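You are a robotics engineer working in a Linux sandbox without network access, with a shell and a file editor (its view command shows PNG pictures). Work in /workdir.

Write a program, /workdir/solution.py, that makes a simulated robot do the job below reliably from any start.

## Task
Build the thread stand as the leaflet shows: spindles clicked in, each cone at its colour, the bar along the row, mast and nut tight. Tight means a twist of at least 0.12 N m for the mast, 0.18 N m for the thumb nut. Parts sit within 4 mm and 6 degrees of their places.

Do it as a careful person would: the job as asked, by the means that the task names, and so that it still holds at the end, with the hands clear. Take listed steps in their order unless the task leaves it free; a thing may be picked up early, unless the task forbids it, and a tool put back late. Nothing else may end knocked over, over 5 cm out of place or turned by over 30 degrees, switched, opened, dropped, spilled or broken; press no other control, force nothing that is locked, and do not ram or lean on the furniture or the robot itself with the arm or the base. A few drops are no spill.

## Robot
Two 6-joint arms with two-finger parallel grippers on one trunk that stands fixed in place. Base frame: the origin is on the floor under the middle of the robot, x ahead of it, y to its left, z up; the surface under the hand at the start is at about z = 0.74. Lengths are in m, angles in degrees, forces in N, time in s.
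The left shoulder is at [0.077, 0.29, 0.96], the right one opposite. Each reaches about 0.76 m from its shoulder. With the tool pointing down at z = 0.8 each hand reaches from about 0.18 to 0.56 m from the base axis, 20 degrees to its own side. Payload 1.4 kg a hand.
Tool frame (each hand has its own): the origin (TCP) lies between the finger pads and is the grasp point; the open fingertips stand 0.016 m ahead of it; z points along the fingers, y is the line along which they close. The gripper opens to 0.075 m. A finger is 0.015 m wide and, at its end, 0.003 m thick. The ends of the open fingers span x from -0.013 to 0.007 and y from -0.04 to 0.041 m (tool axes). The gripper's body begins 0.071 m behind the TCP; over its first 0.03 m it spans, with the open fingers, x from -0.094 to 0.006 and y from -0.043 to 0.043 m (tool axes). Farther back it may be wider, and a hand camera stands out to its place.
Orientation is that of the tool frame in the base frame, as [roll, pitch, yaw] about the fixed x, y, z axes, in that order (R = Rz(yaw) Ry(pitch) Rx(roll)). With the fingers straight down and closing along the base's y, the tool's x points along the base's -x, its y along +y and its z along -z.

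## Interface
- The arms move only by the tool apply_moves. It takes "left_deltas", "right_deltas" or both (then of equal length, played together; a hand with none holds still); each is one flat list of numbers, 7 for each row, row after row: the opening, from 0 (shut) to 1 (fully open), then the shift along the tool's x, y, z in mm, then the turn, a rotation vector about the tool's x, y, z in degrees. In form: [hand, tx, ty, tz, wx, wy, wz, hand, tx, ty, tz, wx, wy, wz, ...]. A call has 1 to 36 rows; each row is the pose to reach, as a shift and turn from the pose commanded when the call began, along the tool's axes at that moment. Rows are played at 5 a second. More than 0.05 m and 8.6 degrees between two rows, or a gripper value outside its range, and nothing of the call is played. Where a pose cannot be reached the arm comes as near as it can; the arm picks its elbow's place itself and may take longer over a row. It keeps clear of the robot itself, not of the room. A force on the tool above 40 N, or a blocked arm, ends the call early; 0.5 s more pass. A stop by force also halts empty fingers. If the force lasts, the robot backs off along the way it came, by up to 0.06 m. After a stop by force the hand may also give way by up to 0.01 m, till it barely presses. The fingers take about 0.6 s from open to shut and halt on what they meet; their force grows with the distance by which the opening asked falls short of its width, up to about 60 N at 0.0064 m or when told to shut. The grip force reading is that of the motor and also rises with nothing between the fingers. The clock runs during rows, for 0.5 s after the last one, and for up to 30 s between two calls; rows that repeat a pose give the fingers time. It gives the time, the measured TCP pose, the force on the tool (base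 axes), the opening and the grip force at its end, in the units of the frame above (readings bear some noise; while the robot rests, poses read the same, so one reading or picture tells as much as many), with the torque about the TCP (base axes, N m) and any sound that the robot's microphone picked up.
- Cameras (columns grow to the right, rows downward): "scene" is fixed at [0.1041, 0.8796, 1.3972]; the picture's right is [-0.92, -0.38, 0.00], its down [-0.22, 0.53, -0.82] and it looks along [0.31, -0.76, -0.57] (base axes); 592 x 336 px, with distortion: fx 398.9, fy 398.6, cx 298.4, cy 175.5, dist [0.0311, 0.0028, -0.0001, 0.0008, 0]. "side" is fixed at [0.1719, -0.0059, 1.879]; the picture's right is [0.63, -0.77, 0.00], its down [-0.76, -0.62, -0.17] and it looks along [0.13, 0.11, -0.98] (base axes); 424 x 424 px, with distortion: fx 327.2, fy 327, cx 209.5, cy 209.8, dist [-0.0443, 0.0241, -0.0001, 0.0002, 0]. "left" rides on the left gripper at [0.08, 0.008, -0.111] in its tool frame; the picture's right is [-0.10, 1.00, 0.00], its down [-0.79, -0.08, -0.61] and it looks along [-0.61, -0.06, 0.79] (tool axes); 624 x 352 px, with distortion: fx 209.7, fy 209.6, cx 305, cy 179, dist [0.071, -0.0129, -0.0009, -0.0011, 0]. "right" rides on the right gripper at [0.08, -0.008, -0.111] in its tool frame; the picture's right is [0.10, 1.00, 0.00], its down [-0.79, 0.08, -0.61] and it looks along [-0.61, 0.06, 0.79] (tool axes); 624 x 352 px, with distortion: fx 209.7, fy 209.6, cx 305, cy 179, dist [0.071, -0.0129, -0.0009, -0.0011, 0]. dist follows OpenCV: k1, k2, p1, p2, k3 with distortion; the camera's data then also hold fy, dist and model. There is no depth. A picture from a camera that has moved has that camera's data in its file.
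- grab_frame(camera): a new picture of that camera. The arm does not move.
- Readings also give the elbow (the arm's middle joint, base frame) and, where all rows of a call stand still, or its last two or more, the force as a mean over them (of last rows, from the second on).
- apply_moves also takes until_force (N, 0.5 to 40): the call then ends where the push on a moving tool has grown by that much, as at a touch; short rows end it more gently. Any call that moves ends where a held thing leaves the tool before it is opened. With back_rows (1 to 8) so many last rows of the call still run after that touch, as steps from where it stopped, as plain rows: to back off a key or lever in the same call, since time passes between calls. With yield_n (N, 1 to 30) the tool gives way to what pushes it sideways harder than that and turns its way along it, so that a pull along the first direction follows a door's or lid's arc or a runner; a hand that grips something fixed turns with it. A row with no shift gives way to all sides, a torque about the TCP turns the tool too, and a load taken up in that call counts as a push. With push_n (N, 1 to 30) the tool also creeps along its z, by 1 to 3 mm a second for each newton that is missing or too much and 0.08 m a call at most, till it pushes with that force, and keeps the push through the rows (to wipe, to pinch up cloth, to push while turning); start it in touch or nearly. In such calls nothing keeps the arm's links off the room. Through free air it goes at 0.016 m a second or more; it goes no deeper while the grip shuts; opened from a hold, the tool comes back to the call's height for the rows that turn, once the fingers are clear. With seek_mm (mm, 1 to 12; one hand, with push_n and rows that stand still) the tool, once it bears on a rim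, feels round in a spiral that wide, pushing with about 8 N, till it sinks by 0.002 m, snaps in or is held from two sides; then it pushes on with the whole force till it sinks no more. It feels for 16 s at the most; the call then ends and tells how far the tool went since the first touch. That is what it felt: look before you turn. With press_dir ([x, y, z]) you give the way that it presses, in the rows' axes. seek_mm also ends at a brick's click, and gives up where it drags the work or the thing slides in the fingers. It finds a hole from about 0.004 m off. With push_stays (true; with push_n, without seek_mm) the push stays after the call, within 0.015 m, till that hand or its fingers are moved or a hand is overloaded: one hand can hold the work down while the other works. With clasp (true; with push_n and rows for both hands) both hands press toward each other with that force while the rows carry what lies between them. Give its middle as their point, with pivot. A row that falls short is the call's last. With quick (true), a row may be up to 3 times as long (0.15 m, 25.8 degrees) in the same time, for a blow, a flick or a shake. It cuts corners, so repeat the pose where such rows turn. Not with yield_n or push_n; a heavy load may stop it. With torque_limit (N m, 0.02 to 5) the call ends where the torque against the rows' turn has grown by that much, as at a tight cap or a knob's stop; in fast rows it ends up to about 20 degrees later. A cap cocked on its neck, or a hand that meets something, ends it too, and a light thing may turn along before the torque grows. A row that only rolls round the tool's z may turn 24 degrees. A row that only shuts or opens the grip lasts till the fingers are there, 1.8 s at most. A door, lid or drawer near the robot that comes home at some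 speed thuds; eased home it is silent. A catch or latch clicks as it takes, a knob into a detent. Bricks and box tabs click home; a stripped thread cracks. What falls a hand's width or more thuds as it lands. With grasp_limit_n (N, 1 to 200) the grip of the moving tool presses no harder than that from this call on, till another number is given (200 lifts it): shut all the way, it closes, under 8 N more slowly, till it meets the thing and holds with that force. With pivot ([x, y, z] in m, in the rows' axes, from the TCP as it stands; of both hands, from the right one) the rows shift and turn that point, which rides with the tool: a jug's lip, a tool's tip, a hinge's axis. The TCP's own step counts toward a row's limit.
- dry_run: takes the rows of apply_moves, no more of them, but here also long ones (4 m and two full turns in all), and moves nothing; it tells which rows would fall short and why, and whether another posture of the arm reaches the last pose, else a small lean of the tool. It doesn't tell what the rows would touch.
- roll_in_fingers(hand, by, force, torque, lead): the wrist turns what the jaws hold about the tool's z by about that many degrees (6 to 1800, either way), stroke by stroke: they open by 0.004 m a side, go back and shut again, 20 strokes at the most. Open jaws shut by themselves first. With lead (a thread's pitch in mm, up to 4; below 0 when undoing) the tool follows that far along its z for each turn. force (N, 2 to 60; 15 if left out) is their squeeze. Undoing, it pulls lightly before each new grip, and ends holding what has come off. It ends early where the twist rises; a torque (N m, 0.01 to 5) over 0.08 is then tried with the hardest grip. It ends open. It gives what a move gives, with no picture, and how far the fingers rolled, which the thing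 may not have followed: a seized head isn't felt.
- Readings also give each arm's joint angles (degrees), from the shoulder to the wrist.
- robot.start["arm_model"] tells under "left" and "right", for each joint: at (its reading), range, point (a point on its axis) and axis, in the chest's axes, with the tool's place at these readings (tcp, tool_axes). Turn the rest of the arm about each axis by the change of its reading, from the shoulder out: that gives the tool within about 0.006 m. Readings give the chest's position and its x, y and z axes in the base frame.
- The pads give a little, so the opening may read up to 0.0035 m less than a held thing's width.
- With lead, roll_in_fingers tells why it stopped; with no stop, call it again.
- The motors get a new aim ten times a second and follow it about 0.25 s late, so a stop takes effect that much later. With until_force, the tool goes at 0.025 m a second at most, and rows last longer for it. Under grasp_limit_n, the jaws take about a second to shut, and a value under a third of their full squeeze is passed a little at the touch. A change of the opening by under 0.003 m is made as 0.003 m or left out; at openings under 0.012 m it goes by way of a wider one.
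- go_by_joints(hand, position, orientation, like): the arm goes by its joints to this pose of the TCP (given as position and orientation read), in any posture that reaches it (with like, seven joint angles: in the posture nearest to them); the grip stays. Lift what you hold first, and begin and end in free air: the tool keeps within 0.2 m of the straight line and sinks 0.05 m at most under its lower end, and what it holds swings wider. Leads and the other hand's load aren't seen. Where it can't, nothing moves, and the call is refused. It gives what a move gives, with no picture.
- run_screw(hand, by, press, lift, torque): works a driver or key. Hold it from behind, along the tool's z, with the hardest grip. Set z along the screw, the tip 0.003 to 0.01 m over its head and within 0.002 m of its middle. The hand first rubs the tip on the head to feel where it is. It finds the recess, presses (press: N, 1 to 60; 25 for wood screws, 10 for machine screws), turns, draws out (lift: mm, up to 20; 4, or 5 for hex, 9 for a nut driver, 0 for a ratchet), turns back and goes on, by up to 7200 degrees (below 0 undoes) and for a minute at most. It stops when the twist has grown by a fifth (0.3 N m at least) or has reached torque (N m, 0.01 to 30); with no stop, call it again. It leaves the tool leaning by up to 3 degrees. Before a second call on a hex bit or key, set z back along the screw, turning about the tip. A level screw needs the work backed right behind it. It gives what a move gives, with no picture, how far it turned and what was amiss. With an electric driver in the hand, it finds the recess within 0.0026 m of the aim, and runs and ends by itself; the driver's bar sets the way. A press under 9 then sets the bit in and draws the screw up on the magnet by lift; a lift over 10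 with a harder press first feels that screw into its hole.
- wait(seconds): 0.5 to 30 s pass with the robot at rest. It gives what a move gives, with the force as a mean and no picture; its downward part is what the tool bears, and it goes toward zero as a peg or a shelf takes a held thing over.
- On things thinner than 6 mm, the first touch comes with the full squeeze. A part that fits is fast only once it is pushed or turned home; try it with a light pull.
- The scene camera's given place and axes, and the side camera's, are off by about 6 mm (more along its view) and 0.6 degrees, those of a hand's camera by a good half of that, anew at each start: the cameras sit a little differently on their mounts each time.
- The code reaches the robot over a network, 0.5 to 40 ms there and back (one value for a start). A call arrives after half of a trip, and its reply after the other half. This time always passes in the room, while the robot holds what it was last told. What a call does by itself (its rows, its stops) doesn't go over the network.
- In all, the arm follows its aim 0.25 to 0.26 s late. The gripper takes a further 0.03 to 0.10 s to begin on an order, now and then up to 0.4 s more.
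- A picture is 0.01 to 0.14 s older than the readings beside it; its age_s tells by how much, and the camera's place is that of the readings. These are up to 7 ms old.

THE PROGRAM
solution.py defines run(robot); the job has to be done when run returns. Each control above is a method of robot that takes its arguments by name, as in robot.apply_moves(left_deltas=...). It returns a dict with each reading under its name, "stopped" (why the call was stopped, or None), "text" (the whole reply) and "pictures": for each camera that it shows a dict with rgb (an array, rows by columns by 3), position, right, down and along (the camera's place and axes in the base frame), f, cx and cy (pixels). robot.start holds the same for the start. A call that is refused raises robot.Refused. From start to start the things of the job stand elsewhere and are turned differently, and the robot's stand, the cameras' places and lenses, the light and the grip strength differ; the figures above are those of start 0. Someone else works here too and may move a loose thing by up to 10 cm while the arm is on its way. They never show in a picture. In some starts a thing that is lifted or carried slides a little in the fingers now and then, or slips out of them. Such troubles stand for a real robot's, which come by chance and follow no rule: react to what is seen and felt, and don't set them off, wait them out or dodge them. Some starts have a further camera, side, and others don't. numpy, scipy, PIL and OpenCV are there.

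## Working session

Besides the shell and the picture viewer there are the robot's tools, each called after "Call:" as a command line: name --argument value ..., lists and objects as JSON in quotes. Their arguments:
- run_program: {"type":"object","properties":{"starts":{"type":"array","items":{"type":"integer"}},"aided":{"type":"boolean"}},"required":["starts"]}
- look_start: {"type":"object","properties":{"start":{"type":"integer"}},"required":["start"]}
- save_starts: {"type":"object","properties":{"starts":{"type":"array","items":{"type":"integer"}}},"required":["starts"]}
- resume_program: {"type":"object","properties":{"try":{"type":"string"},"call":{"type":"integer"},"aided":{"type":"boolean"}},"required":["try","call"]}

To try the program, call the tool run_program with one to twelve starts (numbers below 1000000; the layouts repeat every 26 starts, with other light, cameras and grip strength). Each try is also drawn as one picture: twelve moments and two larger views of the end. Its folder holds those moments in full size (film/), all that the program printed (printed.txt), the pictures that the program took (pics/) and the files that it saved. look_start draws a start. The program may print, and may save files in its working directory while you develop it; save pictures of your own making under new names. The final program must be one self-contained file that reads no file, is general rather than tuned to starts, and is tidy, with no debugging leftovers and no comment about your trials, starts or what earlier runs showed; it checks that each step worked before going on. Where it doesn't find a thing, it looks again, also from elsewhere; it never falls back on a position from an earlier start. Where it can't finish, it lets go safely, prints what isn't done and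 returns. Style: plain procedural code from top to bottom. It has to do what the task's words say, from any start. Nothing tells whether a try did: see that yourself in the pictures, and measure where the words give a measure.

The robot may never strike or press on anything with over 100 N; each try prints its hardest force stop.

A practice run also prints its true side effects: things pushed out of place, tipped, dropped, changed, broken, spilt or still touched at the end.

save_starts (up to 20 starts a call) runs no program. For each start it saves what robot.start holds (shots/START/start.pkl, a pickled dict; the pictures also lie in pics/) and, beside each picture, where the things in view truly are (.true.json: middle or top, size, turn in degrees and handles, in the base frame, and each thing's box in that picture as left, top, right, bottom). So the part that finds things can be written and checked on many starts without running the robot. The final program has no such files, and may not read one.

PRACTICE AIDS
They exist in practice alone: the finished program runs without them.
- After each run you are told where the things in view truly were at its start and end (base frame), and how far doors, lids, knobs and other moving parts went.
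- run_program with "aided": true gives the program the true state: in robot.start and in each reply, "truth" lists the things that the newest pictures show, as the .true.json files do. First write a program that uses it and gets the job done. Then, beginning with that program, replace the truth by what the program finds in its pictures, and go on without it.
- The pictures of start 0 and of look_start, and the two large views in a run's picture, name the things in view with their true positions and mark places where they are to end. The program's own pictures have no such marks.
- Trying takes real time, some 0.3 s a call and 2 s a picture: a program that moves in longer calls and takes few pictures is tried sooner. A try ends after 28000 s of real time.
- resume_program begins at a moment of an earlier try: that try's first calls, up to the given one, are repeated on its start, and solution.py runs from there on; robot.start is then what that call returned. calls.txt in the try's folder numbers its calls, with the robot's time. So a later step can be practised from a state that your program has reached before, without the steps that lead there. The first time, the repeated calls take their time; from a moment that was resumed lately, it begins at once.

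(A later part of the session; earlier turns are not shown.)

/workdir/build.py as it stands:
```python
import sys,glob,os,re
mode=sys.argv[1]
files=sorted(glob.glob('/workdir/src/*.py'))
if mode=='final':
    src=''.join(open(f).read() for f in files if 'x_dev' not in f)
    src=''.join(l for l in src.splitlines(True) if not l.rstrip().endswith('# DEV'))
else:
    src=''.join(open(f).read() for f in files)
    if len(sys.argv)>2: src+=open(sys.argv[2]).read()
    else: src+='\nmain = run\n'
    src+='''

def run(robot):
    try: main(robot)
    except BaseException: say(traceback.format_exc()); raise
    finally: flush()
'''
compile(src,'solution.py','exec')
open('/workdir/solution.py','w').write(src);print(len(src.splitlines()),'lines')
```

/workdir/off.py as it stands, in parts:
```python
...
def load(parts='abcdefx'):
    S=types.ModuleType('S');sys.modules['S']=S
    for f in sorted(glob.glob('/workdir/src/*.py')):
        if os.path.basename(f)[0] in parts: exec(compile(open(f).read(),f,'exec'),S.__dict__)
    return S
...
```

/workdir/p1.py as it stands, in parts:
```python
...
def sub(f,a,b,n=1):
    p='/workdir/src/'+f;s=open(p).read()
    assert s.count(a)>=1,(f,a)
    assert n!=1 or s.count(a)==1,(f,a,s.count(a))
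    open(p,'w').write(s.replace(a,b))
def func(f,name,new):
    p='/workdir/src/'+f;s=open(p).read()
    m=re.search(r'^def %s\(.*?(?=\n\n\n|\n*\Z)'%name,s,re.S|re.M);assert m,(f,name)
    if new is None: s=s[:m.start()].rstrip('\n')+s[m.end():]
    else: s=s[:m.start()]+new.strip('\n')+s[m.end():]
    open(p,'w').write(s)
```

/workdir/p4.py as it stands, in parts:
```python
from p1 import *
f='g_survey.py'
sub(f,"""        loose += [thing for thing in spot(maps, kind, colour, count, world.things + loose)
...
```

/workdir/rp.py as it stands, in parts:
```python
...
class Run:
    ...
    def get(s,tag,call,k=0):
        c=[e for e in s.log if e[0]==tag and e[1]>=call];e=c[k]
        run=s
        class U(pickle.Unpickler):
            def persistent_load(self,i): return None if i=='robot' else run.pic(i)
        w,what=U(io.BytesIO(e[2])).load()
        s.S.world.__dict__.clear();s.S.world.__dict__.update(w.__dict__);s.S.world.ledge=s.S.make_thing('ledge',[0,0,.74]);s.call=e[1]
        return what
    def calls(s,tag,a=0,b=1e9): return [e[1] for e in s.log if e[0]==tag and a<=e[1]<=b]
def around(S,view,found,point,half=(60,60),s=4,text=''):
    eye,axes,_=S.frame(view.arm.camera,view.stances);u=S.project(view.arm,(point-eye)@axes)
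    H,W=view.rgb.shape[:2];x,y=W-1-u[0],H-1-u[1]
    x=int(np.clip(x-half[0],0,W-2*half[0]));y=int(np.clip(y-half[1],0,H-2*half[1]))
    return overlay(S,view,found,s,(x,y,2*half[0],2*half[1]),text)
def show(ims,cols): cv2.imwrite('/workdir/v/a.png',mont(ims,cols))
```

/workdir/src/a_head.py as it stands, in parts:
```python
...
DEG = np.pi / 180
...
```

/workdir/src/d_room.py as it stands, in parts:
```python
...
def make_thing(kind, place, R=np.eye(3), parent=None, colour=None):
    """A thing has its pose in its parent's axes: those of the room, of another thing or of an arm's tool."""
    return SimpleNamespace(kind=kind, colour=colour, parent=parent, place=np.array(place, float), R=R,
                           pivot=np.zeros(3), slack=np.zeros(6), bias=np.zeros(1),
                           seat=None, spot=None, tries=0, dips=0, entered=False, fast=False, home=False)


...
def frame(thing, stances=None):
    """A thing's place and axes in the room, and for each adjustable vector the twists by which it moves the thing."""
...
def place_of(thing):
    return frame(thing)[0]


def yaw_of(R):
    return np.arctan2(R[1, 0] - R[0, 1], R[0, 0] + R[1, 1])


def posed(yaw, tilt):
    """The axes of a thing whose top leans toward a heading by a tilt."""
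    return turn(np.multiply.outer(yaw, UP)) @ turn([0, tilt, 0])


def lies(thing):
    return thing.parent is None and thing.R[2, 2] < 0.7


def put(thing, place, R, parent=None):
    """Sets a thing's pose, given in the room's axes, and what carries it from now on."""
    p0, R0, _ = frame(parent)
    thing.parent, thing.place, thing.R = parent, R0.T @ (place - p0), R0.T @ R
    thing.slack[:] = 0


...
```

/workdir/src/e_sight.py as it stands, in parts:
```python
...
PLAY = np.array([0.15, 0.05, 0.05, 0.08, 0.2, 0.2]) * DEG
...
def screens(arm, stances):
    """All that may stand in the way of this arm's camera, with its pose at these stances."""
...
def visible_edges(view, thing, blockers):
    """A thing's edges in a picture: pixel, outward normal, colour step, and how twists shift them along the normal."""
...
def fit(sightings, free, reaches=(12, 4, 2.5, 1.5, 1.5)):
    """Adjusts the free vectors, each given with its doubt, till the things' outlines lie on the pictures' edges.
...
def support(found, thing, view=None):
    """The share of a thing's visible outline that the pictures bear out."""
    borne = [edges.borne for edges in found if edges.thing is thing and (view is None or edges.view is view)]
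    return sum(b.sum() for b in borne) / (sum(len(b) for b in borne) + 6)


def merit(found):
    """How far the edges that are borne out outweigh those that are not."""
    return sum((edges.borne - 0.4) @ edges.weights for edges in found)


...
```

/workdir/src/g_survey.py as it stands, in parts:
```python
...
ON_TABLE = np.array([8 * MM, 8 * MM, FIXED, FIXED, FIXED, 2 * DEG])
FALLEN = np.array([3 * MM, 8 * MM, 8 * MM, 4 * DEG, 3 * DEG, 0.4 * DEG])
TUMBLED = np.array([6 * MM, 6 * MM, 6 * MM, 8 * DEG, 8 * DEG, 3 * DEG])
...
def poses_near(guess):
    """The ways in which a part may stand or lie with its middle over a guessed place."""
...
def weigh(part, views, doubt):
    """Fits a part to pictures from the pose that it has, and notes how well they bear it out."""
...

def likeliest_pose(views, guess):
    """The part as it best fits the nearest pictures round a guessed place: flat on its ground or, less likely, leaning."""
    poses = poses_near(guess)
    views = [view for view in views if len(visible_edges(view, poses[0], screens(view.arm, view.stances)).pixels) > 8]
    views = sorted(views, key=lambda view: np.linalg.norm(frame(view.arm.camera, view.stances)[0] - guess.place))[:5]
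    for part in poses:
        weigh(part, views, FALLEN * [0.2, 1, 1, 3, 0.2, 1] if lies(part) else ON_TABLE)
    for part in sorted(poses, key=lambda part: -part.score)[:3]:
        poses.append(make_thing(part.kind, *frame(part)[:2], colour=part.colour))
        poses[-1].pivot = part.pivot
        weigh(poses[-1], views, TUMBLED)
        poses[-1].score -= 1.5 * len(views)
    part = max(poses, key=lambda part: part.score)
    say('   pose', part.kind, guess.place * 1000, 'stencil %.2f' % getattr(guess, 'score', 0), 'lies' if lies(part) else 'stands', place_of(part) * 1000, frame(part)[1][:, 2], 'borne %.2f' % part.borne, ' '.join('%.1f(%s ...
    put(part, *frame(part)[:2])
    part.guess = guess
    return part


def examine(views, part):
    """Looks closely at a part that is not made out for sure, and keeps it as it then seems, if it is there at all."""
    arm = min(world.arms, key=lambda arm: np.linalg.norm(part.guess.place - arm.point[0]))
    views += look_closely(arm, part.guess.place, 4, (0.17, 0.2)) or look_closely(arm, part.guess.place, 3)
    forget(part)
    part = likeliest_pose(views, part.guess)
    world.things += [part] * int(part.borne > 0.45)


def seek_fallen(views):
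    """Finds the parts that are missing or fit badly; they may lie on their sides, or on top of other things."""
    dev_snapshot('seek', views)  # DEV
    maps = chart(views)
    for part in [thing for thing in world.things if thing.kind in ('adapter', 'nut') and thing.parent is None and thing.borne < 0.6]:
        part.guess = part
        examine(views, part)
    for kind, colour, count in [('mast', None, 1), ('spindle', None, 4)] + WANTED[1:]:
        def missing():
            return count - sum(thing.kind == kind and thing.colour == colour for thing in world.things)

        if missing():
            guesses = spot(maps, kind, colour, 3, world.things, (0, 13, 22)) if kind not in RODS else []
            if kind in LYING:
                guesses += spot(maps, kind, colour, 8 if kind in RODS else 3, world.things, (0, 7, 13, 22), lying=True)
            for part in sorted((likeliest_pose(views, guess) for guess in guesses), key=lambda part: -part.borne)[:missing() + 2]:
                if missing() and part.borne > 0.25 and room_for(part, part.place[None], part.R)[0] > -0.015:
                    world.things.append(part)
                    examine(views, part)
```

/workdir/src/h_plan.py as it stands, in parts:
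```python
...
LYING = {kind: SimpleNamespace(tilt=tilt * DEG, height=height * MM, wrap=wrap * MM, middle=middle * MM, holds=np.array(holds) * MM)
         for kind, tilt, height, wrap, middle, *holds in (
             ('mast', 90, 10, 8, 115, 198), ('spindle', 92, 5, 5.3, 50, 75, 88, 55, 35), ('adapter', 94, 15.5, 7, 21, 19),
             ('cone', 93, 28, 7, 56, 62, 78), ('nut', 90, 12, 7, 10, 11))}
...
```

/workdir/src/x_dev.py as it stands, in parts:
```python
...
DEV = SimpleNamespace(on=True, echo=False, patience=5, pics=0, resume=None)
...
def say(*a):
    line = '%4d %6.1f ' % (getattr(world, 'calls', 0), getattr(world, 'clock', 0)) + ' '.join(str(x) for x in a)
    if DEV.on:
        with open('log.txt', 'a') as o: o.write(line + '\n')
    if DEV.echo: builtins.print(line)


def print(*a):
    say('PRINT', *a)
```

```bash
cd /workdir; sed -n 301,560p src/i_steps.py; cat src/x_dev.py; cat m_drop.py; cat w4.py
```

```text
        course, heading = steering(part, target), row_heading(part.kind, world.base, yaw)
        askew = turn_between(frame(part)[1], posed(heading, 0))[:3 if part.kind == 'bar' else 2]
        say('  way', (target - place_of(part)) * 1000, 'miss %.2f' % (course.miss * 1000), 'askew', askew / DEG, 'hold', part.slack[:3] * 1000, part.slack[3:] / DEG)  # DEV
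        if course.gap > 0.015 or course.miss > 5 * MM or (np.linalg.norm(askew) > 1.6 * DEG and count < 3):
            slide(arm, *tool_for(hold_of(part), target + 9 * MM * course.slope, heading), step=4 * MM)
        elif course.miss > tolerance * (1 + 0.25 * count) or not MM < course.gap < 0.01:
            steer(part, target, tolerance / 2)
        else:
            return target
    raise Miss(f'the {part.kind} cannot be lined up')


def dip(part, target, yaw):
    """Lowers the part past the rim by the shoulder alone, then straight down, with a light push where it sticks."""
    arm, course, change = part.parent, steering(part, target), np.zeros(6)
    change[1] = course.turns[0] * (1 + 2.5 * MM / course.gap)
    goal = tool_pose(arm)[0][2] - course.gap - PARTS[part.kind].dip
    glide(arm, arm.q + np.linspace(0, 1, 6)[1:, None] * change, free=False)
    for pushes_left in (2, 1, 0):
        p, R = tool_pose(arm)
        say('    dip', (place_of(part) - target) * 1000, arm.wrench[:3])  # DEV
        slide(arm, p + (goal - p[2]) * UP, R, step=1.5 * MM, free=False)
        if not pushes_left or tool_pose(arm)[0][2] - goal < 1.5 * MM:
            break
        say('    stuck', (place_of(part) - target) * 1000, arm.wrench[:3])  # DEV
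        play(arm, [at_ease(arm, arm.q) + yield_under(arm, arm.q, posed(yaw, 0) @ [-2, 0, -6])] * 4)


def insert(part, seat):
    """Brings the held part to its seat and gets it started there."""
    arm, data, earlier = part.parent, PARTS[part.kind], []
    level(world.base)
    cost, yaw = placing(arm, part.kind, hold_of(part), seat)
    say('ASSEMBLE', part.kind, seat[0], 'yaw %.0f cost %.1f' % (yaw / DEG, cost))  # DEV
    if np.isinf(cost):
        part.tries = np.inf
        raise Miss(f'the {part.kind} cannot be brought to its seat in this hold')
    go_to(arm, *tool_for(hold_of(part), on_axis(seat, data.rim + data.approach), yaw))
    lookers = post_watcher(part, seat)
    for _ in SEARCH:
        offset, part.dips = SEARCH[part.dips % len(SEARCH)], part.dips + 1
        target, leaning = line_up(part, seat, yaw, offset, lookers, earlier), part.slack[4]
        dip(part, target, yaw)
        way = observe(part, seat, lookers, earlier) - place_of(part)
        say('  DIPPED', part.kind, offset * 1000, way * 1000, arm.wrench[:3])  # DEV
        if way[2] > data.proof and np.hypot(*way[:2]) < (8 if part.kind == 'cone' else 3.5) * MM:
            part.entered, part.yaw = True, row_heading(part.kind, world.base, yaw)
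            return
        rise(arm, max(way[2], 0) + 9 * MM)
        if abs(part.slack[4] - leaning) > 8 * DEG and part.kind not in RODS:
            part.tries = np.inf
            raise Miss(f'the {part.kind} has turned in the fingers')
    raise Miss(f'the {part.kind} does not go in')


def height_of(part):
    return place_of(part)[2] - place_of(world.base)[2]


def lower(part, seat, height):
    """Lowers the part along its seat's axis in short stages, till it is at a height or is held up."""
    arm, now = part.parent, height_of(part)
    for stage in np.linspace(now, height, int(abs(now - height) / 0.025) + 2)[1:]:
        slide(arm, *tool_for(hold_of(part), on_axis(seat, stage), part.yaw), step=3 * MM, free=False)
        say('  lowered to %.1f' % (stage * 1000), (place_of(part) - on_axis(seat, stage)) * 1000, arm.wrench[:3])  # DEV
        if height_of(part) - stage > 5 * MM:
            break


def lowest_release(part, seat):
    """How far down the hand has room to take a part that slides along a spindle."""
    arm, data = part.parent, PARTS[part.kind]
    heights = np.linspace(data.release, data.seat, 8)
    q, ok = solve(arm, *tool_for(hold_of(part), on_axis(seat, 0) + above(heights), part.yaw))
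    ok &= clearance(arm, q, data.width + 16 * MM) > 3 * MM
    return heights[max(np.cumprod(ok).sum() - 1, 0)]


def press_in(arm):
    """Pushes a spindle down harder and harder till it clicks, or till the robot stops the push."""
    q = arm.q
    for force in (14, 21, 27, 32, 37, 42):
        if world.heard:
            break
        try:
            play(arm, [at_ease(arm, q) + yield_under(arm, q, -force * UP)] * 4)
        except Setback:
            break
        say('  press', force, arm.wrench, world.heard)  # DEV
    glide(arm, np.linspace(arm.q, q, 4)[1:], free=False)
    return bool(world.heard)


def withstands_pull(arm):
    """Pulls lightly at the held part and feels whether it stays where it is."""
    q, (p, R) = arm.q, tool_pose(arm)
    slide(arm, p + 10 * MM * UP, R, step=2 * MM, free=False)
    firm = tool_pose(arm)[0][2] - p[2] < 5 * MM
    say('  pull', (tool_pose(arm)[0] - p) * 1000, arm.wrench[:3])  # DEV
    if firm:
        glide(arm, np.linspace(arm.q, q, 4)[1:], free=False)
    return firm


def swing(arm, hold, foot, last, **how):
    """Takes the hand round a part's axis to another heading."""
    first = last + (yaw_of(tool_pose(arm)[1] @ hold[1]) - last + np.pi) % (2 * np.pi) - np.pi
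    follow(arm, *tool_for(hold, foot, np.linspace(first, last, int(abs(last - first) / (6 * DEG)) + 2)[1:]), **how)


def start_thread(part, seat):
    """Turns the held part clockwise under a light push, as far as the hand has room."""
    arm, hold, foot = part.parent, hold_of(part), on_axis(seat, height_of(part))
    yaws = part.yaw - np.arange(12) * 10 * DEG
    costs = column_costs(arm, hold, foot, yaws, above([0, 0.025]), PARTS[part.kind].opening)
    part.yaw = yaws[np.cumprod(np.isfinite(costs[1:])).sum()]
    swing(arm, hold, foot, part.yaw, force=-3 * UP, free=False)
    play(arm, [at_ease(arm, arm.q)])
    say('  first stroke %.0f' % ((yaws[0] - part.yaw) / DEG), (place_of(part) - foot) * 1000, arm.wrench)  # DEV


def fasten(part, seat):
    """Takes an entered part as far as it goes in this grip; returns whether it may be let go."""
    arm, data = part.parent, PARTS[part.kind]
    park(other_arm(arm))
    if part.kind in THREADED:
        start_thread(part, seat)
        return withstands_pull(arm)
    if part.kind == 'spindle':
        lower(part, seat, data.seat + 1.5 * MM)
        return press_in(arm) or withstands_pull(arm)
    release = lowest_release(part, seat)
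    lower(part, seat, release - 1.5 * MM)
    return height_of(part) < max(release + 5 * MM, data.rim - 0.03)


def withdraw(part, seat):
    """Leaves the part on its seat and lifts the hand clear."""
    arm, data = part.parent, PARTS[part.kind]
    clear = data.rim + data.approach - height_of(part)
    height = (data.seat + height_of(part)) / 2 if part.kind in THREADED else data.seat
    let_go(part, on_base(seat, height), frame(world.base)[1], world.base)
    part.fast = part.kind not in THREADED
    rise(arm, clear)


def find_on_seat(part, views):
    """Locates a part on the axis of its seat, also where it has stuck higher up; returns whether it is seen there."""
    arm, data, things = views[-1].arm, PARTS[part.kind], carriers_of(part) + [part]
    part.place[2], part.slack[:] = data.seat, 0
    borne = measure(arm, views, things, 12)
    if not borne > 0.4:
        part.slack[:] = 0
        try_poses(part, views, 2, np.arange(0, data.rim - data.seat, 6 * MM))
        borne = measure(arm, views, things, 4)
    level(world.base)
    say('  SEATED', part.kind, part.slack[:3] * 1000, part.slack[3:] / DEG, 'borne %.2f' % borne, [t.slack[5] / DEG for t in things if t.kind == 'bar'])  # DEV
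    return borne > 0.4


def check_seated(arm, part):
    """Looks how a part sits on its seat, if need be from elsewhere; a part that isn't there counts as lost."""
    pose = None
    for looker in (None, arm, other_arm(arm)):
        views = look_closely(looker, on_base(part.seat, PARTS[part.kind].seat), 2) if looker else [look(arm)]
        if views and find_on_seat(part, views):
            pose = part.slack.copy()
            if np.hypot(*pose[:2]) < 3 * MM and abs(pose[2]) < 4 * MM and np.abs(pose[3:]).max() < 5 * DEG:
                part.home, part.slack[:] = part.fast, 0
                return
    if pose is None:
        forget(part)
    else:
        part.slack[:] = pose


def confirm(arm, part):
    check_seated(arm, part)
    if not part.home:
        raise Setback(f'the {part.kind} does not sit on its seat')


def assemble(part, seat):
    """Brings the held part to its seat and leaves it there."""
    arm = part.parent
    if not part.entered:
        insert(part, seat)
    if not fasten(part, seat):
        part.entered = False
        rise(arm, PARTS[part.kind].rim + 0.02 - height_of(part))
        raise Miss(f'the {part.kind} has not taken hold')
    withdraw(part, seat)
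    if part.fast:
        confirm(arm, part)


def seat_again(part):
    """Takes hold of a part that is on its seat but not home, and takes it the rest of the way."""
    costs = picking_costs(part)
    if np.isinf(costs.min()):
        raise Setback(f'there is no room to take the {part.kind} again')
    part.yaw, part.entered = take_hold(part, grips(part)[costs.argmin()]), True
    assemble(part, part.seat)


def plan_strokes(part):
    """The grip, and the first and last heading, of the longest easy strokes round a threaded part."""
    options = []
    for grip in grips(part):
        yaws = bearing(grip.arm, place_of(part)) + TURNS
        costs = column_costs(grip.arm, grip.hold, on_base(MIDDLE, PARTS[part.kind].seat), yaws,
                             above([0.001, 0.02, 0.045]), grip.opening, [part])
        options += [(costs[first - span:first + 1].max() + grip.cost / 2 - 0.3 * span, grip, yaws[first], yaws[first - span])
                    for span in range(4, 15) for first in range(span, len(yaws))]
    cost, *plan = min(options, key=lambda option: option[0])
    if np.isinf(cost):
        raise Setback(f'there is no room to turn the {part.kind}')
    return plan


def stroke(part, grip, last):
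    """Grips a threaded part and turns it to a heading; returns the twist with which it then resists, nan if the grip slips."""
    arm = grip.arm
    grasp(arm, part.kind)
    try:
        swing(arm, grip.hold, upright_foot(part, grip), last, free=False)
    except Setback as setback:
        if 'left the tool' not in str(setback):
            raise
    twist = arm.wrench[5] if has_hold(arm, part.kind) else np.nan
    say('  stroke', arm.wrench, arm.width, 'z %.1f' % (part.slack[2] * 1000), world.heard)  # DEV
    set_fingers(arm, PARTS[part.kind].width + 16 * MM)
    return twist


def tighten(part):
    """Screws a part down stroke by stroke, with short ones at the end, till it has resisted twice, or once beyond doubt."""
    level(world.base)
    grip, first, last = plan_strokes(part)
    arm = grip.arm
    say('TIGHTEN', part.kind, arm.name, 'pitch %.0f from %.0f to %.0f' % (grip.pitch / DEG, first / DEG, last / DEG))  # DEV
    views, resisted, twist = reach_for(part, grip, first, 0.04), 0, 0
    for _ in range(int(10 * 2 * np.pi / (first - last))):
        twist = stroke(part, grip, last if twist < 0.13 else first - 20 * DEG)
        resisted += int(twist > TIGHT[part.kind] + 0.06) + int(twist > TIGHT[part.kind] + 0.17)
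        if resisted >= 2:
            part.fast = True
            rise(arm, 0.035)
            return confirm(arm, part)
        swing(arm, grip.hold, upright_foot(part, grip), first)
        sight(arm, part, views, 0.2)
        settle_at(arm, *tool_for(grip.hold, upright_foot(part, grip), first), tolerance=1.8 * MM)
    raise Setback(f'the {part.kind} does not get tight')


import pickle, time, traceback, io, builtins, weakref, os
np.set_printoptions(precision=2, suppress=True, linewidth=220)
PICS = {}
DEV = SimpleNamespace(on=True, echo=False, patience=5, pics=0, resume=None)


class Snap(pickle.Pickler):
    def persistent_id(self, obj):
        e = PICS.get(id(obj))
        if e and e[1]() is obj: return e[0]
        if obj is world.robot: return 'robot'


def dev_snapshot(tag, *what):
    if DEV.on:
        f = io.BytesIO(); Snap(f).dump((world, what))
        with open('log.pkl', 'ab') as o: pickle.dump((tag, getattr(world, 'calls', 0), f.getvalue()), o)


def dev_resume(robot):
    pass


def flush():
    say('cpu', time.process_time())


def dev_reply(r):
    world.calls = getattr(world, 'calls', 0) + 1
    t = ' | '.join(l for l in r['text'].split('\n') if not l.startswith(('left_', 'right_', 'chest', 'clock')) and 'joints allow' not in l)
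    if DEV.on:
        with open('moves.pkl', 'ab') as o: pickle.dump((world.calls, [(a.aim, a.q, a.wrench, a.width, a.lag.copy()) for a in world.arms]), o)
    if r['stopped'] or 'reach' in t or 'heard' in t:
        say('!!', t[:200])


def dev_look(view, reply):
    world.calls = view.call = getattr(world, 'calls', 0) + 1
    view.truth = reply.get('truth')
    PICS[id(view.rgb)] = (DEV.pics, weakref.ref(view.rgb)); DEV.pics += 1
    if view.truth and DEV.on:
        with open('truth.pkl', 'ab') as o: pickle.dump((world.calls, view.truth), o)


def say(*a):
    line = '%4d %6.1f ' % (getattr(world, 'calls', 0), getattr(world, 'clock', 0)) + ' '.join(str(x) for x in a)
    if DEV.on:
        with open('log.txt', 'a') as o: o.write(line + '\n')
    if DEV.echo: builtins.print(line)


def print(*a):
    say('PRINT', *a)

DROP = dict(KINDS)
STOP = STOPKIND
_move_through, _advance = move_through, advance


def move_through(arm, postures):
    part = arm.load
    if not (part and DROP.get(part.kind) is not None and part.tries == 1 and not part.spot):
        return _move_through(arm, postures)
    tilt = DROP.pop(part.kind)
    rng = np.random.default_rng(int(abs(arm.q.sum()) * 1e6))
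    spots = [s for s in free_spots(part, False) if inside_table(s.place) > 0.11 and room_for(part, s.place[None], s.R)[0] > 0.035]
    spots.sort(key=lambda s: np.linalg.norm(s.place - place_of(part)) + rng.uniform(0, 0.1))
    for s in spots:
        foot = s.place + (0.03 if tilt else 0.12) * UP
        yaws = bearing(arm, foot) + TURNS
        hold = hold_of(part)
        hold = hold[0], hold[1] @ turn([rng.uniform(-.2, .2) * bool(tilt), -tilt * DEG, 0]).T
        cost, yaw = best(column_costs(arm, hold, foot, yaws, above([0, 0.02]), 0.075), yaws)
        if np.isfinite(cost):
            break
    else:
        say('NO DROP'); return _move_through(arm, postures)
    go_to(arm, *tool_for(hold, foot, yaw))
    say('DROP', part.kind, foot * 1000)
    arm.opening = 0.075
    play(arm, [at_ease(arm, arm.q)] * 6, grasp_limit_n=200)
    arm.load = None; rise(arm, 0.09); arm.load = part
    set_fingers(arm, 0)
    raise Setback('dev drop')


def advance(kind):
    if kind == STOP:
        raise SystemExit
    _advance(kind)


_run = run
def main(robot):
    try: _run(robot)
    except SystemExit: say('STOP')
from rp import *
import time
S=load('abcdefghijx');S.DEV.on=False
ims=[]
for n,c in eval(sys.argv[1]):
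    R=Run(n,S);S.say=lambda *a:(print(' ',*a) if 'pose' in a[0] else None)
    views,=R.get('stock',c);t=time.time();S.take_stock(views);t1=time.time()
    print(n,R.call,[(x.kind[:3],round(x.borne,2)) for x in S.world.things if hasattr(x,'borne') and x.parent is None])
    S.look_closely=lambda *a:(print('  close look'),[])[1]
    S.seek_fallen(views);print('%.1f %.1f s'%(t1-t,time.time()-t1))
    for p in S.world.things:
        if hasattr(p,'guess'):
            vs=sorted([v for v in views if len(S.visible_edges(v,p,S.screens(v.arm,v.stances)).pixels)>8],key=lambda v:np.linalg.norm(S.frame(v.arm.camera,v.stances)[0]-p.place))[:3]
            found=S.fit([(v,[p]) for v in vs],[(p.slack,1e-6)]+[(v.stances[v.arm.name].play,S.PLAY) for v in vs],(4,2,1.5))
            ims+=[around(S,v,found,p.guess.place,(50,40),4,'%s %.2f'%(p.kind,S.support(found,p,v))) for v in vs]
if ims:show(ims,3)
```

```bash
cd /workdir; cat rp.py; cat lg.sh; ls runs | tail -20; grep -v "borne base\|   borne" runs/047_start13/log.txt | cut -c1-230 | sed -n 1,200p | grep -n "pose\|PRINT\|DROP" | head -50
```

```text
"replay of snapshots"
import sys,pickle,io,glob,os,numpy as np,cv2
from off import *
def many(p):
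    out=[];f=open(p,'rb')
    while True:
        try:out.append(pickle.load(f))
        except EOFError:return out
class Run:
    def __init__(s,name,S=None):
        s.dir='/workdir/runs/'+name;s.S=S or load('abcdefghijx');s.S.DEV.on=False
        s.log=many(s.dir+'/log.pkl')
        if isinstance(s.log[0],list):s.log=s.log[0]
        s.files=sorted((f for f in glob.glob(s.dir+'/pics/*.png') if not os.path.basename(f).startswith('000')),key=lambda f:int(os.path.basename(f).split('_')[0]))
        s.cache={}
        s.start=None
    def pic(s,i):
        if i not in s.cache:s.cache[i]=cv2.imread(s.files[i])[...,::-1].copy()
        return s.cache[i]
    def get(s,tag,call,k=0):
        c=[e for e in s.log if e[0]==tag and e[1]>=call];e=c[k]
        run=s
        class U(pickle.Unpickler):
            def persistent_load(self,i): return None if i=='robot' else run.pic(i)
        w,what=U(io.BytesIO(e[2])).load()
        s.S.world.__dict__.clear();s.S.world.__dict__.update(w.__dict__);s.S.world.ledge=s.S.make_thing('ledge',[0,0,.74]);s.call=e[1]
        return what
    def calls(s,tag,a=0,b=1e9): return [e[1] for e in s.log if e[0]==tag and a<=e[1]<=b]
def around(S,view,found,point,half=(60,60),s=4,text=''):
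    eye,axes,_=S.frame(view.arm.camera,view.stances);u=S.project(view.arm,(point-eye)@axes)
    H,W=view.rgb.shape[:2];x,y=W-1-u[0],H-1-u[1]
    x=int(np.clip(x-half[0],0,W-2*half[0]));y=int(np.clip(y-half[1],0,H-2*half[1]))
    return overlay(S,view,found,s,(x,y,2*half[0],2*half[1]),text)
def show(ims,cols): cv2.imwrite('/workdir/v/a.png',mont(ims,cols))
#!/bin/bash
# lg.sh run from to [keep]
if [ -z "$4" ]; then grep -v "score\|in rack\|calibrated\|borne" runs/$1/log.txt; else cat runs/$1/log.txt; fi | awk -v a=$2 -v b=$3 '$1>=a && $1<=b' | sed 's/  */ /g; s/\[ /[/g' | cut -c1-170
043_start2
043_start4
044_start14
044_start2
045_start14
046_start1
046_start11
046_start12
046_start13
046_start14
046_start15
046_start19
046_start2
046_start21
046_start23
046_start3
046_start8
047_start11
047_start13
047_start23
43:  71  227.1 DROP mast [ 520. -350.  860.]
45:  72  228.9 PRINT setback: the way is beyond the reach of the right arm
63: 109  323.9    pose mast [ 627. -333.  740.] stencil 0.61 lies [ 746.69 -339.35  745.19] [-1.   -0.04  0.02] borne 0.60 21.7(L-178) 21.4(L3) 17.8(L1) 11.5(L3) 10.9(L1) 5.7(L-179)
64: 109  323.9    pose mast [522. -99. 762.] stencil 0.61 lies [486.68  21.32 771.14] [ 0.26 -0.97  0.  ] borne 0.38 -8.9(L-75) -10.6(L-78) -11.9(L104) -13.2(L100) -13.6(L-76) -14.2(L-76)
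65: 109  323.9    pose mast [510. -54. 762.] stencil 0.55 lies [ 540.55 -182.19  772.19] [-0.25  0.97 -0.  ] borne 0.37 -14.1(L104) -16.4(L104) -17.9(L103) -18.6(L103) -18.6(L-75) -18.9(L104)
66: 109  323.9    pose mast [579. -84. 762.] stencil 0.54 lies [ 608.23 -195.82  760.4 ] [-0.22  0.98  0.01] borne 0.59 4.1(L103) -5.2(L102) -10.1(L-76) -12.4(L-80) -15.0(L-77) -15.9(L102)
67: 109  323.9    pose mast [ 669. -330.  740.] stencil 0.53 lies [ 538.94 -340.42  750.2 ] [ 1.   -0.01 -0.07] borne 0.45 -0.1(L-1) -8.7(L4) -10.9(L4) -12.4(L4) -16.5(L2) -23.8(L4)
68: 109  323.9    pose mast [339. -42. 762.] stencil 0.53 lies [ 335.24 -168.95  772.94] [ 0.06  1.   -0.  ] borne 0.34 -7.0(L86) -11.8(L85) -13.5(L88) -14.7(L-92) -15.8(L87) -19.2(L-94)
69: 109  323.9    pose mast [336. -87. 762.] stencil 0.51 lies [ 329.24 -212.76  772.28] [ 0.06  1.   -0.  ] borne 0.34 -19.6(L86) -20.7(L-92) -22.7(L-93) -22.9(L-93) -23.2(L86) -23.9(L-90)
70: 109  323.9    pose mast [ 585. -333.  740.] stencil 0.51 lies [ 716.81 -332.37  744.92] [-0.99 -0.1   0.03] borne 0.41 -6.2(L-174) -16.5(L-175) -16.7(L-175) -26.1(L5) -27.3(L-175) -27.4(L5)
71: 119  374.9    pose mast [ 627. -333.  740.] stencil 0.61 lies [ 512.24 -340.32  749.33] [1.   0.06 0.01] borne 0.28 -32.7(L3) -32.9(L3) -35.2(L4) -37.8(L3) -39.1(L-177) -39.7(L3)
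72: 127  400.9    pose mast [579. -84. 762.] stencil 0.54 lies [ 601.54 -198.74  774.27] [-0.2   0.98 -0.02] borne 0.23 -29.1(L102) -29.5(L102) -32.7(L103) -34.7(L-79) -34.8(L-78) -35.7(L103)
73: 137  423.7    pose mast [ 669. -330.  740.] stencil 0.53 lies [ 541.75 -338.77  750.91] [ 1.    0.06 -0.01] borne 0.28 -38.5(L4) -39.1(L-177) -39.6(L3) -42.5(L4) -46.8(L-177) -48.6(L4)
74: 137  423.7 PRINT setback: no mast is in sight
92: 166  489.7    pose mast [ 627. -333.  740.] stencil 0.66 lies [ 521.93 -341.27  751.66] [ 1.    0.02 -0.02] borne 0.55 23.2(L1) 19.6(L0) 12.8(L1) 12.5(L-179) 12.0(L-179) 9.2(L1)
93: 166  489.7    pose mast [ 669. -330.  740.] stencil 0.54 lies [ 550.33 -338.24  751.58] [ 1.    0.08 -0.02] borne 0.35 -8.7(L4) -13.4(L4) -13.4(L6) -14.8(L4) -19.3(L-175) -19.3(L-174)
94: 166  489.7    pose mast [576. -78. 762.] stencil 0.53 lies [ 607.11 -195.68  760.61] [-0.21  0.98  0.01] borne 0.55 2.1(L102) -5.8(L102) -8.6(L100) -10.3(L-76) -11.0(L101) -11.5(L102)
95: 166  489.7    pose mast [ 585. -333.  740.] stencil 0.52 lies [ 716.03 -328.28  752.29] [-1.   -0.08 -0.02] borne 0.55 13.9(L-175) 8.8(L-177) -0.3(L-178) -1.1(L-174) -6.0(L5) -10.4(L-175)
96: 166  489.7    pose mast [291.  36. 762.] stencil 0.51 lies [315.29 136.95 770.24] [-0.21 -0.98  0.01] borne 0.31 -12.0(L-102) -20.5(L-102) -21.7(L-102) -23.3(L-102) -24.1(L78) -26.1(L78)
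97: 166  489.7    pose mast [522. -99. 762.] stencil 0.50 lies [ 541.9  -201.53  772.88] [-0.24  0.97 -0.01] borne 0.44 -5.4(L104) -6.1(L-74) -7.4(L103) -7.8(L104) -8.0(L-75) -8.7(L-75)
98: 166  489.7    pose mast [660.   9. 740.] stencil 0.49 lies [ 661.06 -106.52  750.72] [ 0.    1.   -0.01] borne 0.35 -4.9(L90) -6.8(L-88) -7.6(L92) -10.1(L-90) -10.6(L-90) -10.7(L90)
99: 166  489.7    pose mast [ 660. -174.  762.] stencil 0.49 lies [641.36 -61.9  772.47] [ 0.15 -0.99 -0.01] borne 0.37 -4.6(L-81) -6.6(L96) -11.4(L-82) -12.2(L98) -12.8(L-81) -14.6(L-82)
100: 176  533.0    pose mast [ 627. -333.  740.] stencil 0.66 lies [ 512.12 -339.33  749.15] [1.   0.05 0.  ] borne 0.31 -26.4(L3) -29.2(L4) -31.2(L3) -32.1(L3) -35.6(L4) -36.1(L3)
101: 187  565.9    pose mast [ 585. -333.  740.] stencil 0.52 lies [ 689.27 -329.58  750.36] [-1.   -0.06 -0.01] borne 0.27 -22.7(L-177) -27.7(L-176) -28.0(L-176) -28.3(L4) -28.4(L-175) -30.2(L4)
102: 195  592.3    pose mast [576. -78. 762.] stencil 0.53 lies [ 600.38 -190.02  772.75] [-0.2   0.98 -0.  ] borne 0.20 -26.6(L102) -31.0(L-80) -32.4(L-78) -32.4(L101) -32.9(L-79) -34.9(L101)
103: 195  592.3 PRINT setback: no mast is in sight
121: 228  670.6    pose mast [ 630. -330.  740.] stencil 0.57 lies [ 518.8  -338.77  749.48] [1.   0.03 0.  ] borne 0.50 14.2(L2) 12.1(L0) 4.7(L-178) 1.2(L-178) -7.8(L3) -10.2(L-176)
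122: 228  670.6    pose mast [522. -96. 762.] stencil 0.56 lies [485.71  23.23 772.82] [ 0.27 -0.96 -0.01] borne 0.45 0.0(L-74) -5.8(L-76) -8.2(L104) -8.2(L104) -8.4(L106) -9.1(L-74)
123: 228  670.6    pose mast [579. -84. 762.] stencil 0.54 lies [ 606.45 -194.14  762.27] [-0.2   0.98 -0.01] borne 0.60 2.2(L101) 2.0(L102) -7.7(L102) -10.4(L-78) -10.9(L102) -11.9(L-77)
124: 228  670.6    pose mast [288.  15. 762.] stencil 0.51 lies [315.68 134.31 771.98] [-0.21 -0.98 -0.  ] borne 0.28 -12.0(L-102) -12.8(L-102) -13.2(L-102) -17.0(L-102) -17.2(L78) -18.2(L-101)
125: 228  670.6    pose mast [339. -45. 753.] stencil 0.50 lies [ 332.72 -174.18  762.5 ] [0.05 1.   0.  ] borne 0.24 -17.8(L87) -17.8(L-93) -20.2(L-93) -21.5(L87) -22.7(L-92) -23.1(L87)
126: 228  670.6    pose mast [663. -21. 740.] stencil 0.50 lies [659.98  82.05 750.42] [ 0.02 -1.   -0.  ] borne 0.35 -5.8(L-89) -11.0(L-88) -11.3(L-88) -13.9(L91) -14.9(L93) -15.5(L91)
127: 228  670.6    pose mast [336. -90. 762.] stencil 0.50 lies [348.09  35.51 771.96] [-0.03 -1.   -0.03] borne 0.36 -10.5(L-92) -11.7(L-90) -12.4(L-91) -14.0(L88) -16.7(L-91) -17.2(L88)
128: 228  670.6    pose mast [276. -69. 762.] stencil 0.49 lies [ 271.14 -170.94  771.75] [0.03 1.   0.  ] borne 0.26 -17.1(L88) -17.5(L-91) -21.4(L88) -22.1(L-91) -23.4(L87) -24.8(L-92)
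129: 236  713.3    pose mast [579. -84. 762.] stencil 0.54 lies [ 607.65 -209.75  772.42] [-0.22  0.97 -0.  ] borne 0.32 -24.7(L103) -26.7(L-77) -28.9(L-76) -29.2(L102) -30.5(L102) -36.3(L102)
130: 246  739.6    pose mast [ 630. -330.  740.] stencil 0.57 lies [ 514.96 -337.78  750.08] [ 1.    0.05 -0.  ] borne 0.22 -33.5(L3) -35.3(L3) -36.9(L3) -41.8(L3) -42.2(L-177) -43.1(L3)
131: 256  762.5    pose mast [522. -96. 762.] stencil 0.56 lies [499.88   4.55 771.19] [ 0.24 -0.97  0.01] borne 0.38 -40.5(L-76) -41.5(L104) -42.7(L104) -48.3(L-76) -48.9(L-79) -49.2(L104)
132: 256  762.5 PRINT setback: no mast is in sight
150: 287  836.5    pose mast [336. -90. 762.] stencil 0.58 lies [342.37  39.16 772.79] [-0.02 -1.   -0.01] borne 0.33 -8.4(L-91) -11.7(L-91) -12.2(L89) -13.7(L88) -16.0(L-91) -17.0(L-93)
151: 287  836.5    pose mast [519. -90. 762.] stencil 0.58 lies [490.26   9.84 770.88] [ 0.25 -0.97  0.01] borne 0.47 -3.4(L-76) -5.6(L-74) -7.1(L-75) -8.3(L-75) -10.5(L104) -12.8(L103)
152: 287  836.5    pose mast [339. -39. 762.] stencil 0.55 lies [ 333.38 -156.8   772.24] [0.06 1.   0.  ] borne 0.35 -8.2(L87) -10.1(L87) -15.6(L-94) -18.1(L-93) -19.7(L86) -20.0(L-94)
153: 287  836.5    pose mast [576. -78. 762.] stencil 0.55 lies [ 608.08 -195.97  759.77] [-0.22  0.98  0.01] borne 0.55 0.3(L103) -1.7(L-77) -12.6(L-77) -14.0(L102) -15.0(L103) -19.5(L101)
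154: 287  836.5    pose mast [339.   3. 762.] stencil 0.53 lies [350.36 126.42 771.88] [-0.06 -1.    0.  ] borne 0.24 -15.4(L-93) -16.2(L86) -16.4(L-93) -16.7(L-92) -17.6(L-92) -17.6(L87)
155: 287  836.5    pose mast [ 630. -330.  740.] stencil 0.52 lies [ 749.82 -336.67  743.33] [-1.   -0.06  0.  ] borne 0.54 11.7(L-177) 7.6(L2) -0.1(L-176) -6.4(L-176) -9.9(L2) -11.8(L-176)
156: 287  836.5    pose mast [288.  15. 762.] stencil 0.51 lies [316.5  134.96 771.28] [-0.21 -0.98  0.  ] borne 0.29 -12.1(L-102) -12.3(L77) -13.4(L-102) -13.6(L-102) -14.9(L76) -16.4(L-101)
157: 287  836.5    pose mast [654.   9. 747.] stencil 0.51 lies [ 650.9  -118.05  756.93] [0.01 1.   0.  ] borne 0.38 -4.3(L89) -10.7(L-89) -11.4(L90) -11.5(L87) -11.7(L-88) -13.5(L-87)
158: 295  880.6    pose mast [576. -78. 762.] stencil 0.55 lies [552.57  18.73 772.18] [ 0.22 -0.98  0.  ] borne 0.27 -26.4(L-77) -29.9(L101) -32.3(L102) -33.4(L-79) -34.1(L102) -34.2(L-77)
159: 305  907.1    pose mast [ 630. -330.  740.] stencil 0.52 lies [ 503.44 -338.91  748.61] [1.   0.06 0.01] borne 0.25 -29.2(L3) -29.5(L3) -32.8(L3) -33.3(L3) -33.6(L-177) -36.6(L4)
160: 315  929.9    pose mast [519. -90. 762.] stencil 0.58 lies [ 548.68 -201.02  772.72] [-0.22  0.97 -0.01] borne 0.38 -39.9(L103) -46.2(L104) -47.7(L-75) -48.8(L102) -51.3(L-79) -52.4(L104)
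161: 315  929.9 PRINT setback: no mast is in sight
```

```bash
cd /workdir; export OMP_NUM_THREADS=1 OPENBLAS_NUM_THREADS=1; cat > w5.py <<'EOF'
from rp import *
S=load('abcdefghijx');S.DEV.on=False
R=Run(sys.argv[1],S);c=int(sys.argv[2])
cs=R.calls('fit',c,c);print(len(cs))
sightings,free,reaches=R.get('fit',c,int(sys.argv[3]) if len(sys.argv)>3 else 0)
p=sightings[0][1][0]
found=S.fit(sightings,free,reaches)
P,Rr,_=S.frame(p);print(P,Rr[:,2],S.merit(found))
mid=P+Rr[:,2]*S.LYING[p.kind].middle
ims=[around(S,v,found,mid,(150,90),2,'%s %.2f'%(p.kind,S.support(found,p,v))) for v,_ in sightings]
show(ims,2)
EOF
python3 w5.py 047_start13 119 1
```

```text
9
[ 0.74 -0.33  0.75] [-1.   -0.06  0.  ] -40.1812904434097
```

View /workdir/v/a.png

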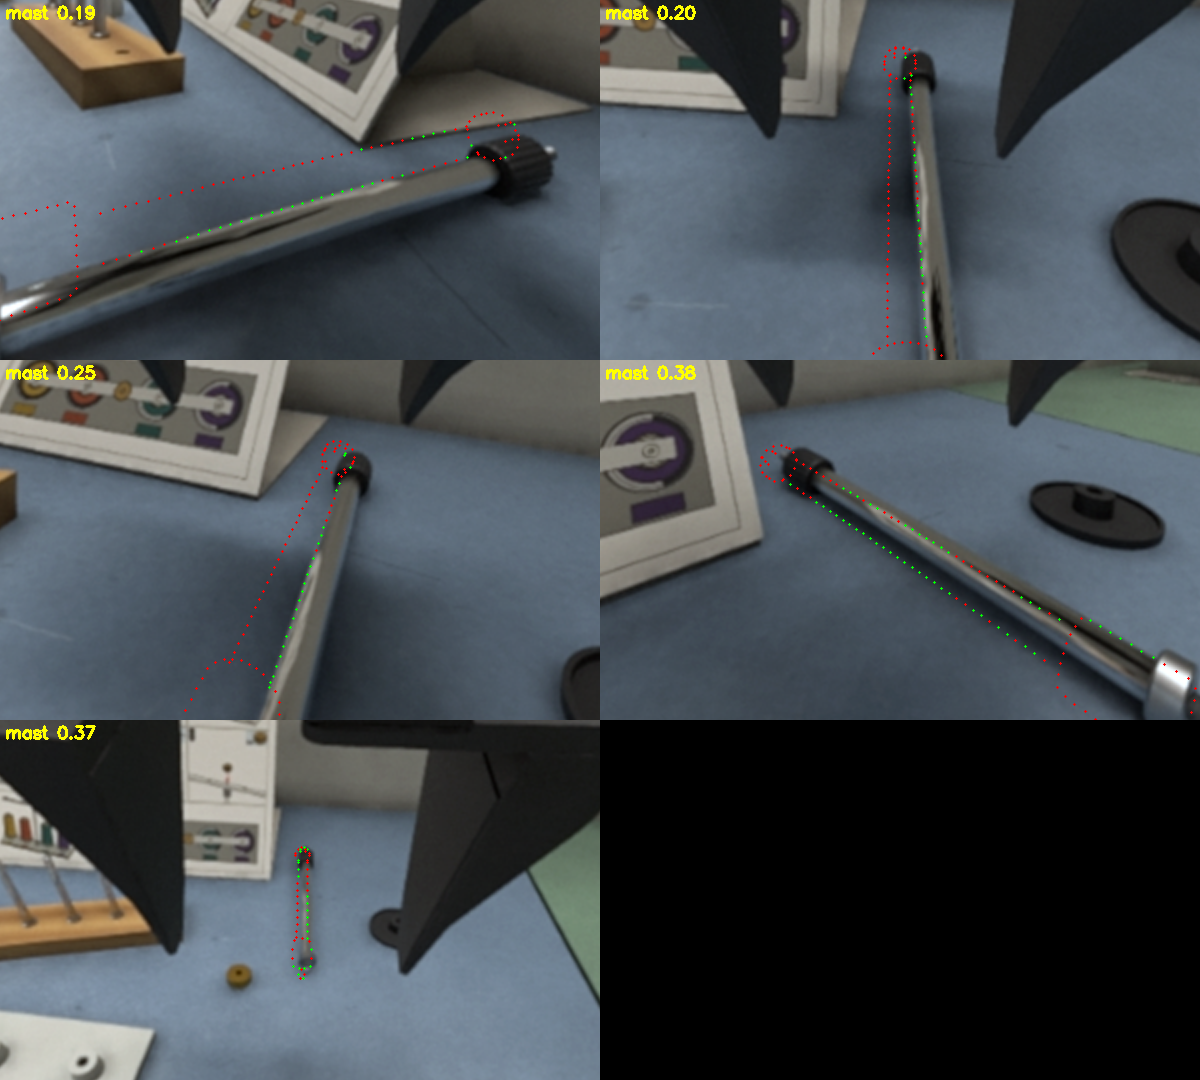

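```bash
cd /workdir; export OMP_NUM_THREADS=1 OPENBLAS_NUM_THREADS=1; cat p1.py; cat > e_tmp.py <<'EOF'
from p1 import *
func('g_survey.py','weigh','''def weigh(part, views, doubt, reach):
    """Fits a part to pictures from the pose that it has, and notes how well they bear it out."""
    plays = [view.stances[view.arm.name].play for view in views]
    before = np.array(plays)
    found = fit([(view, [part]) for view in views], [(part.slack, doubt)] + [(play, PLAY) for play in plays], (reach, 4, 2.5, 2))
    part.borne, part.score = support(found, part), merit(found)
    for play, old in zip(plays, before):
        play[:] = old
''')
func('g_survey.py','likeliest_pose','''def likeliest_pose(views, guess, reach):
    """The part as it best fits the nearest pictures round a guessed place: flat on its ground or, less likely, leaning."""
    poses = poses_near(guess)
    views = [view for view in views if len(visible_edges(view, poses[0], screens(view.arm, view.stances)).pixels) > 8]
    views = sorted(views, key=lambda view: np.linalg.norm(frame(view.arm.camera, view.stances)[0] - guess.place))[:5]
    for part in poses:
        weigh(part, views, FALLEN * [0.2, 1, 1, 3, 0.2, 1] if lies(part) else ON_TABLE, reach)
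    for part in sorted(poses, key=lambda part: -part.score)[:3]:
        poses.append(make_thing(part.kind, *frame(part)[:2], colour=part.colour))
        poses[-1].pivot = part.pivot
        weigh(poses[-1], views, TUMBLED, 5)
        poses[-1].score -= 1.5 * len(views)
    part = max(poses, key=lambda part: part.score)
    say('   pose', part.kind, guess.place * 1000, 'stencil %.2f' % getattr(guess, 'score', 0), 'lies' if lies(part) else 'stands', place_of(part) * 1000, frame(part)[1][:, 2], 'borne %.2f' % part.borne, ' '.join('%.1f(%s%.0f)' % (p.score, 'LS'[not lies(p)], yaw_of(frame(p)[1]) / DEG) for p in sorted(poses, key=lambda p: -p.score)[:4]))  # DEV
    put(part, *frame(part)[:2])
    part.guess = make_thing(part.kind, [*(part.place + part.R @ part.pivot)[:2], guess.place[2]], posed(yaw_of(part.R), 0), colour=part.colour)
    return part
''')
sub('g_survey.py',"part = likeliest_pose(views, part.guess)","part = likeliest_pose(views, part.guess, 14)")
sub('g_survey.py',"""            for part in sorted((likeliest_pose(views, guess) for guess in guesses), key=lambda part: -part.borne)[:missing() + 2]:""",
"""            for part in sorted((likeliest_pose(views, guess, 6) for guess in guesses), key=lambda part: -part.score)[:missing() + 2]:""")
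EOF
python3 e_tmp.py; python3 build.py dev
cat > w6.py <<'EOF'
from rp import *
S=load('abcdefghijx');S.DEV.on=False
R=Run(sys.argv[1],S);c=int(sys.argv[2])
sightings,free,reaches=R.get('fit',c,0)
p=sightings[0][1][0];views=[v for v,_ in sightings]
S.say=lambda *a:print(' ',*a)
g=S.make_thing(p.kind,eval(sys.argv[3]),S.posed(float(sys.argv[4])*S.DEG,0),colour=p.colour)
p=S.likeliest_pose(views,g,14)
found=S.fit([(v,[p]) for v in views],[(p.slack,1e-6)]+[(v.stances[v.arm.name].play,S.PLAY) for v in views],(4,2,1.5))
ims=[around(S,v,found,p.guess.place,(150,90),2,'%s %.2f'%(p.kind,S.support(found,p,v))) for v in views]
show(ims[:4],2)
EOF
python3 w6.py 047_start13 119 "(0.632,-0.335,0.74)" 2
```

```text
import re
def sub(f,a,b,n=1):
    p='/workdir/src/'+f;s=open(p).read()
    assert s.count(a)>=1,(f,a)
    assert n!=1 or s.count(a)==1,(f,a,s.count(a))
    open(p,'w').write(s.replace(a,b))
def func(f,name,new):
    p='/workdir/src/'+f;s=open(p).read()
    m=re.search(r'^def %s\(.*?(?=\n\n\n|\n*\Z)'%name,s,re.S|re.M);assert m,(f,name)
    if new is None: s=s[:m.start()].rstrip('\n')+s[m.end():]
    else: s=s[:m.start()]+new.strip('\n')+s[m.end():]
    open(p,'w').write(s)
2262 lines
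     pose mast [ 632. -335.  740.] stencil 0.00 lies [ 515.49 -341.34  750.38] [ 1.    0.02 -0.01] borne 0.27 -19.7(L1) -22.3(L1) -24.5(L1) -29.6(L-180)
```

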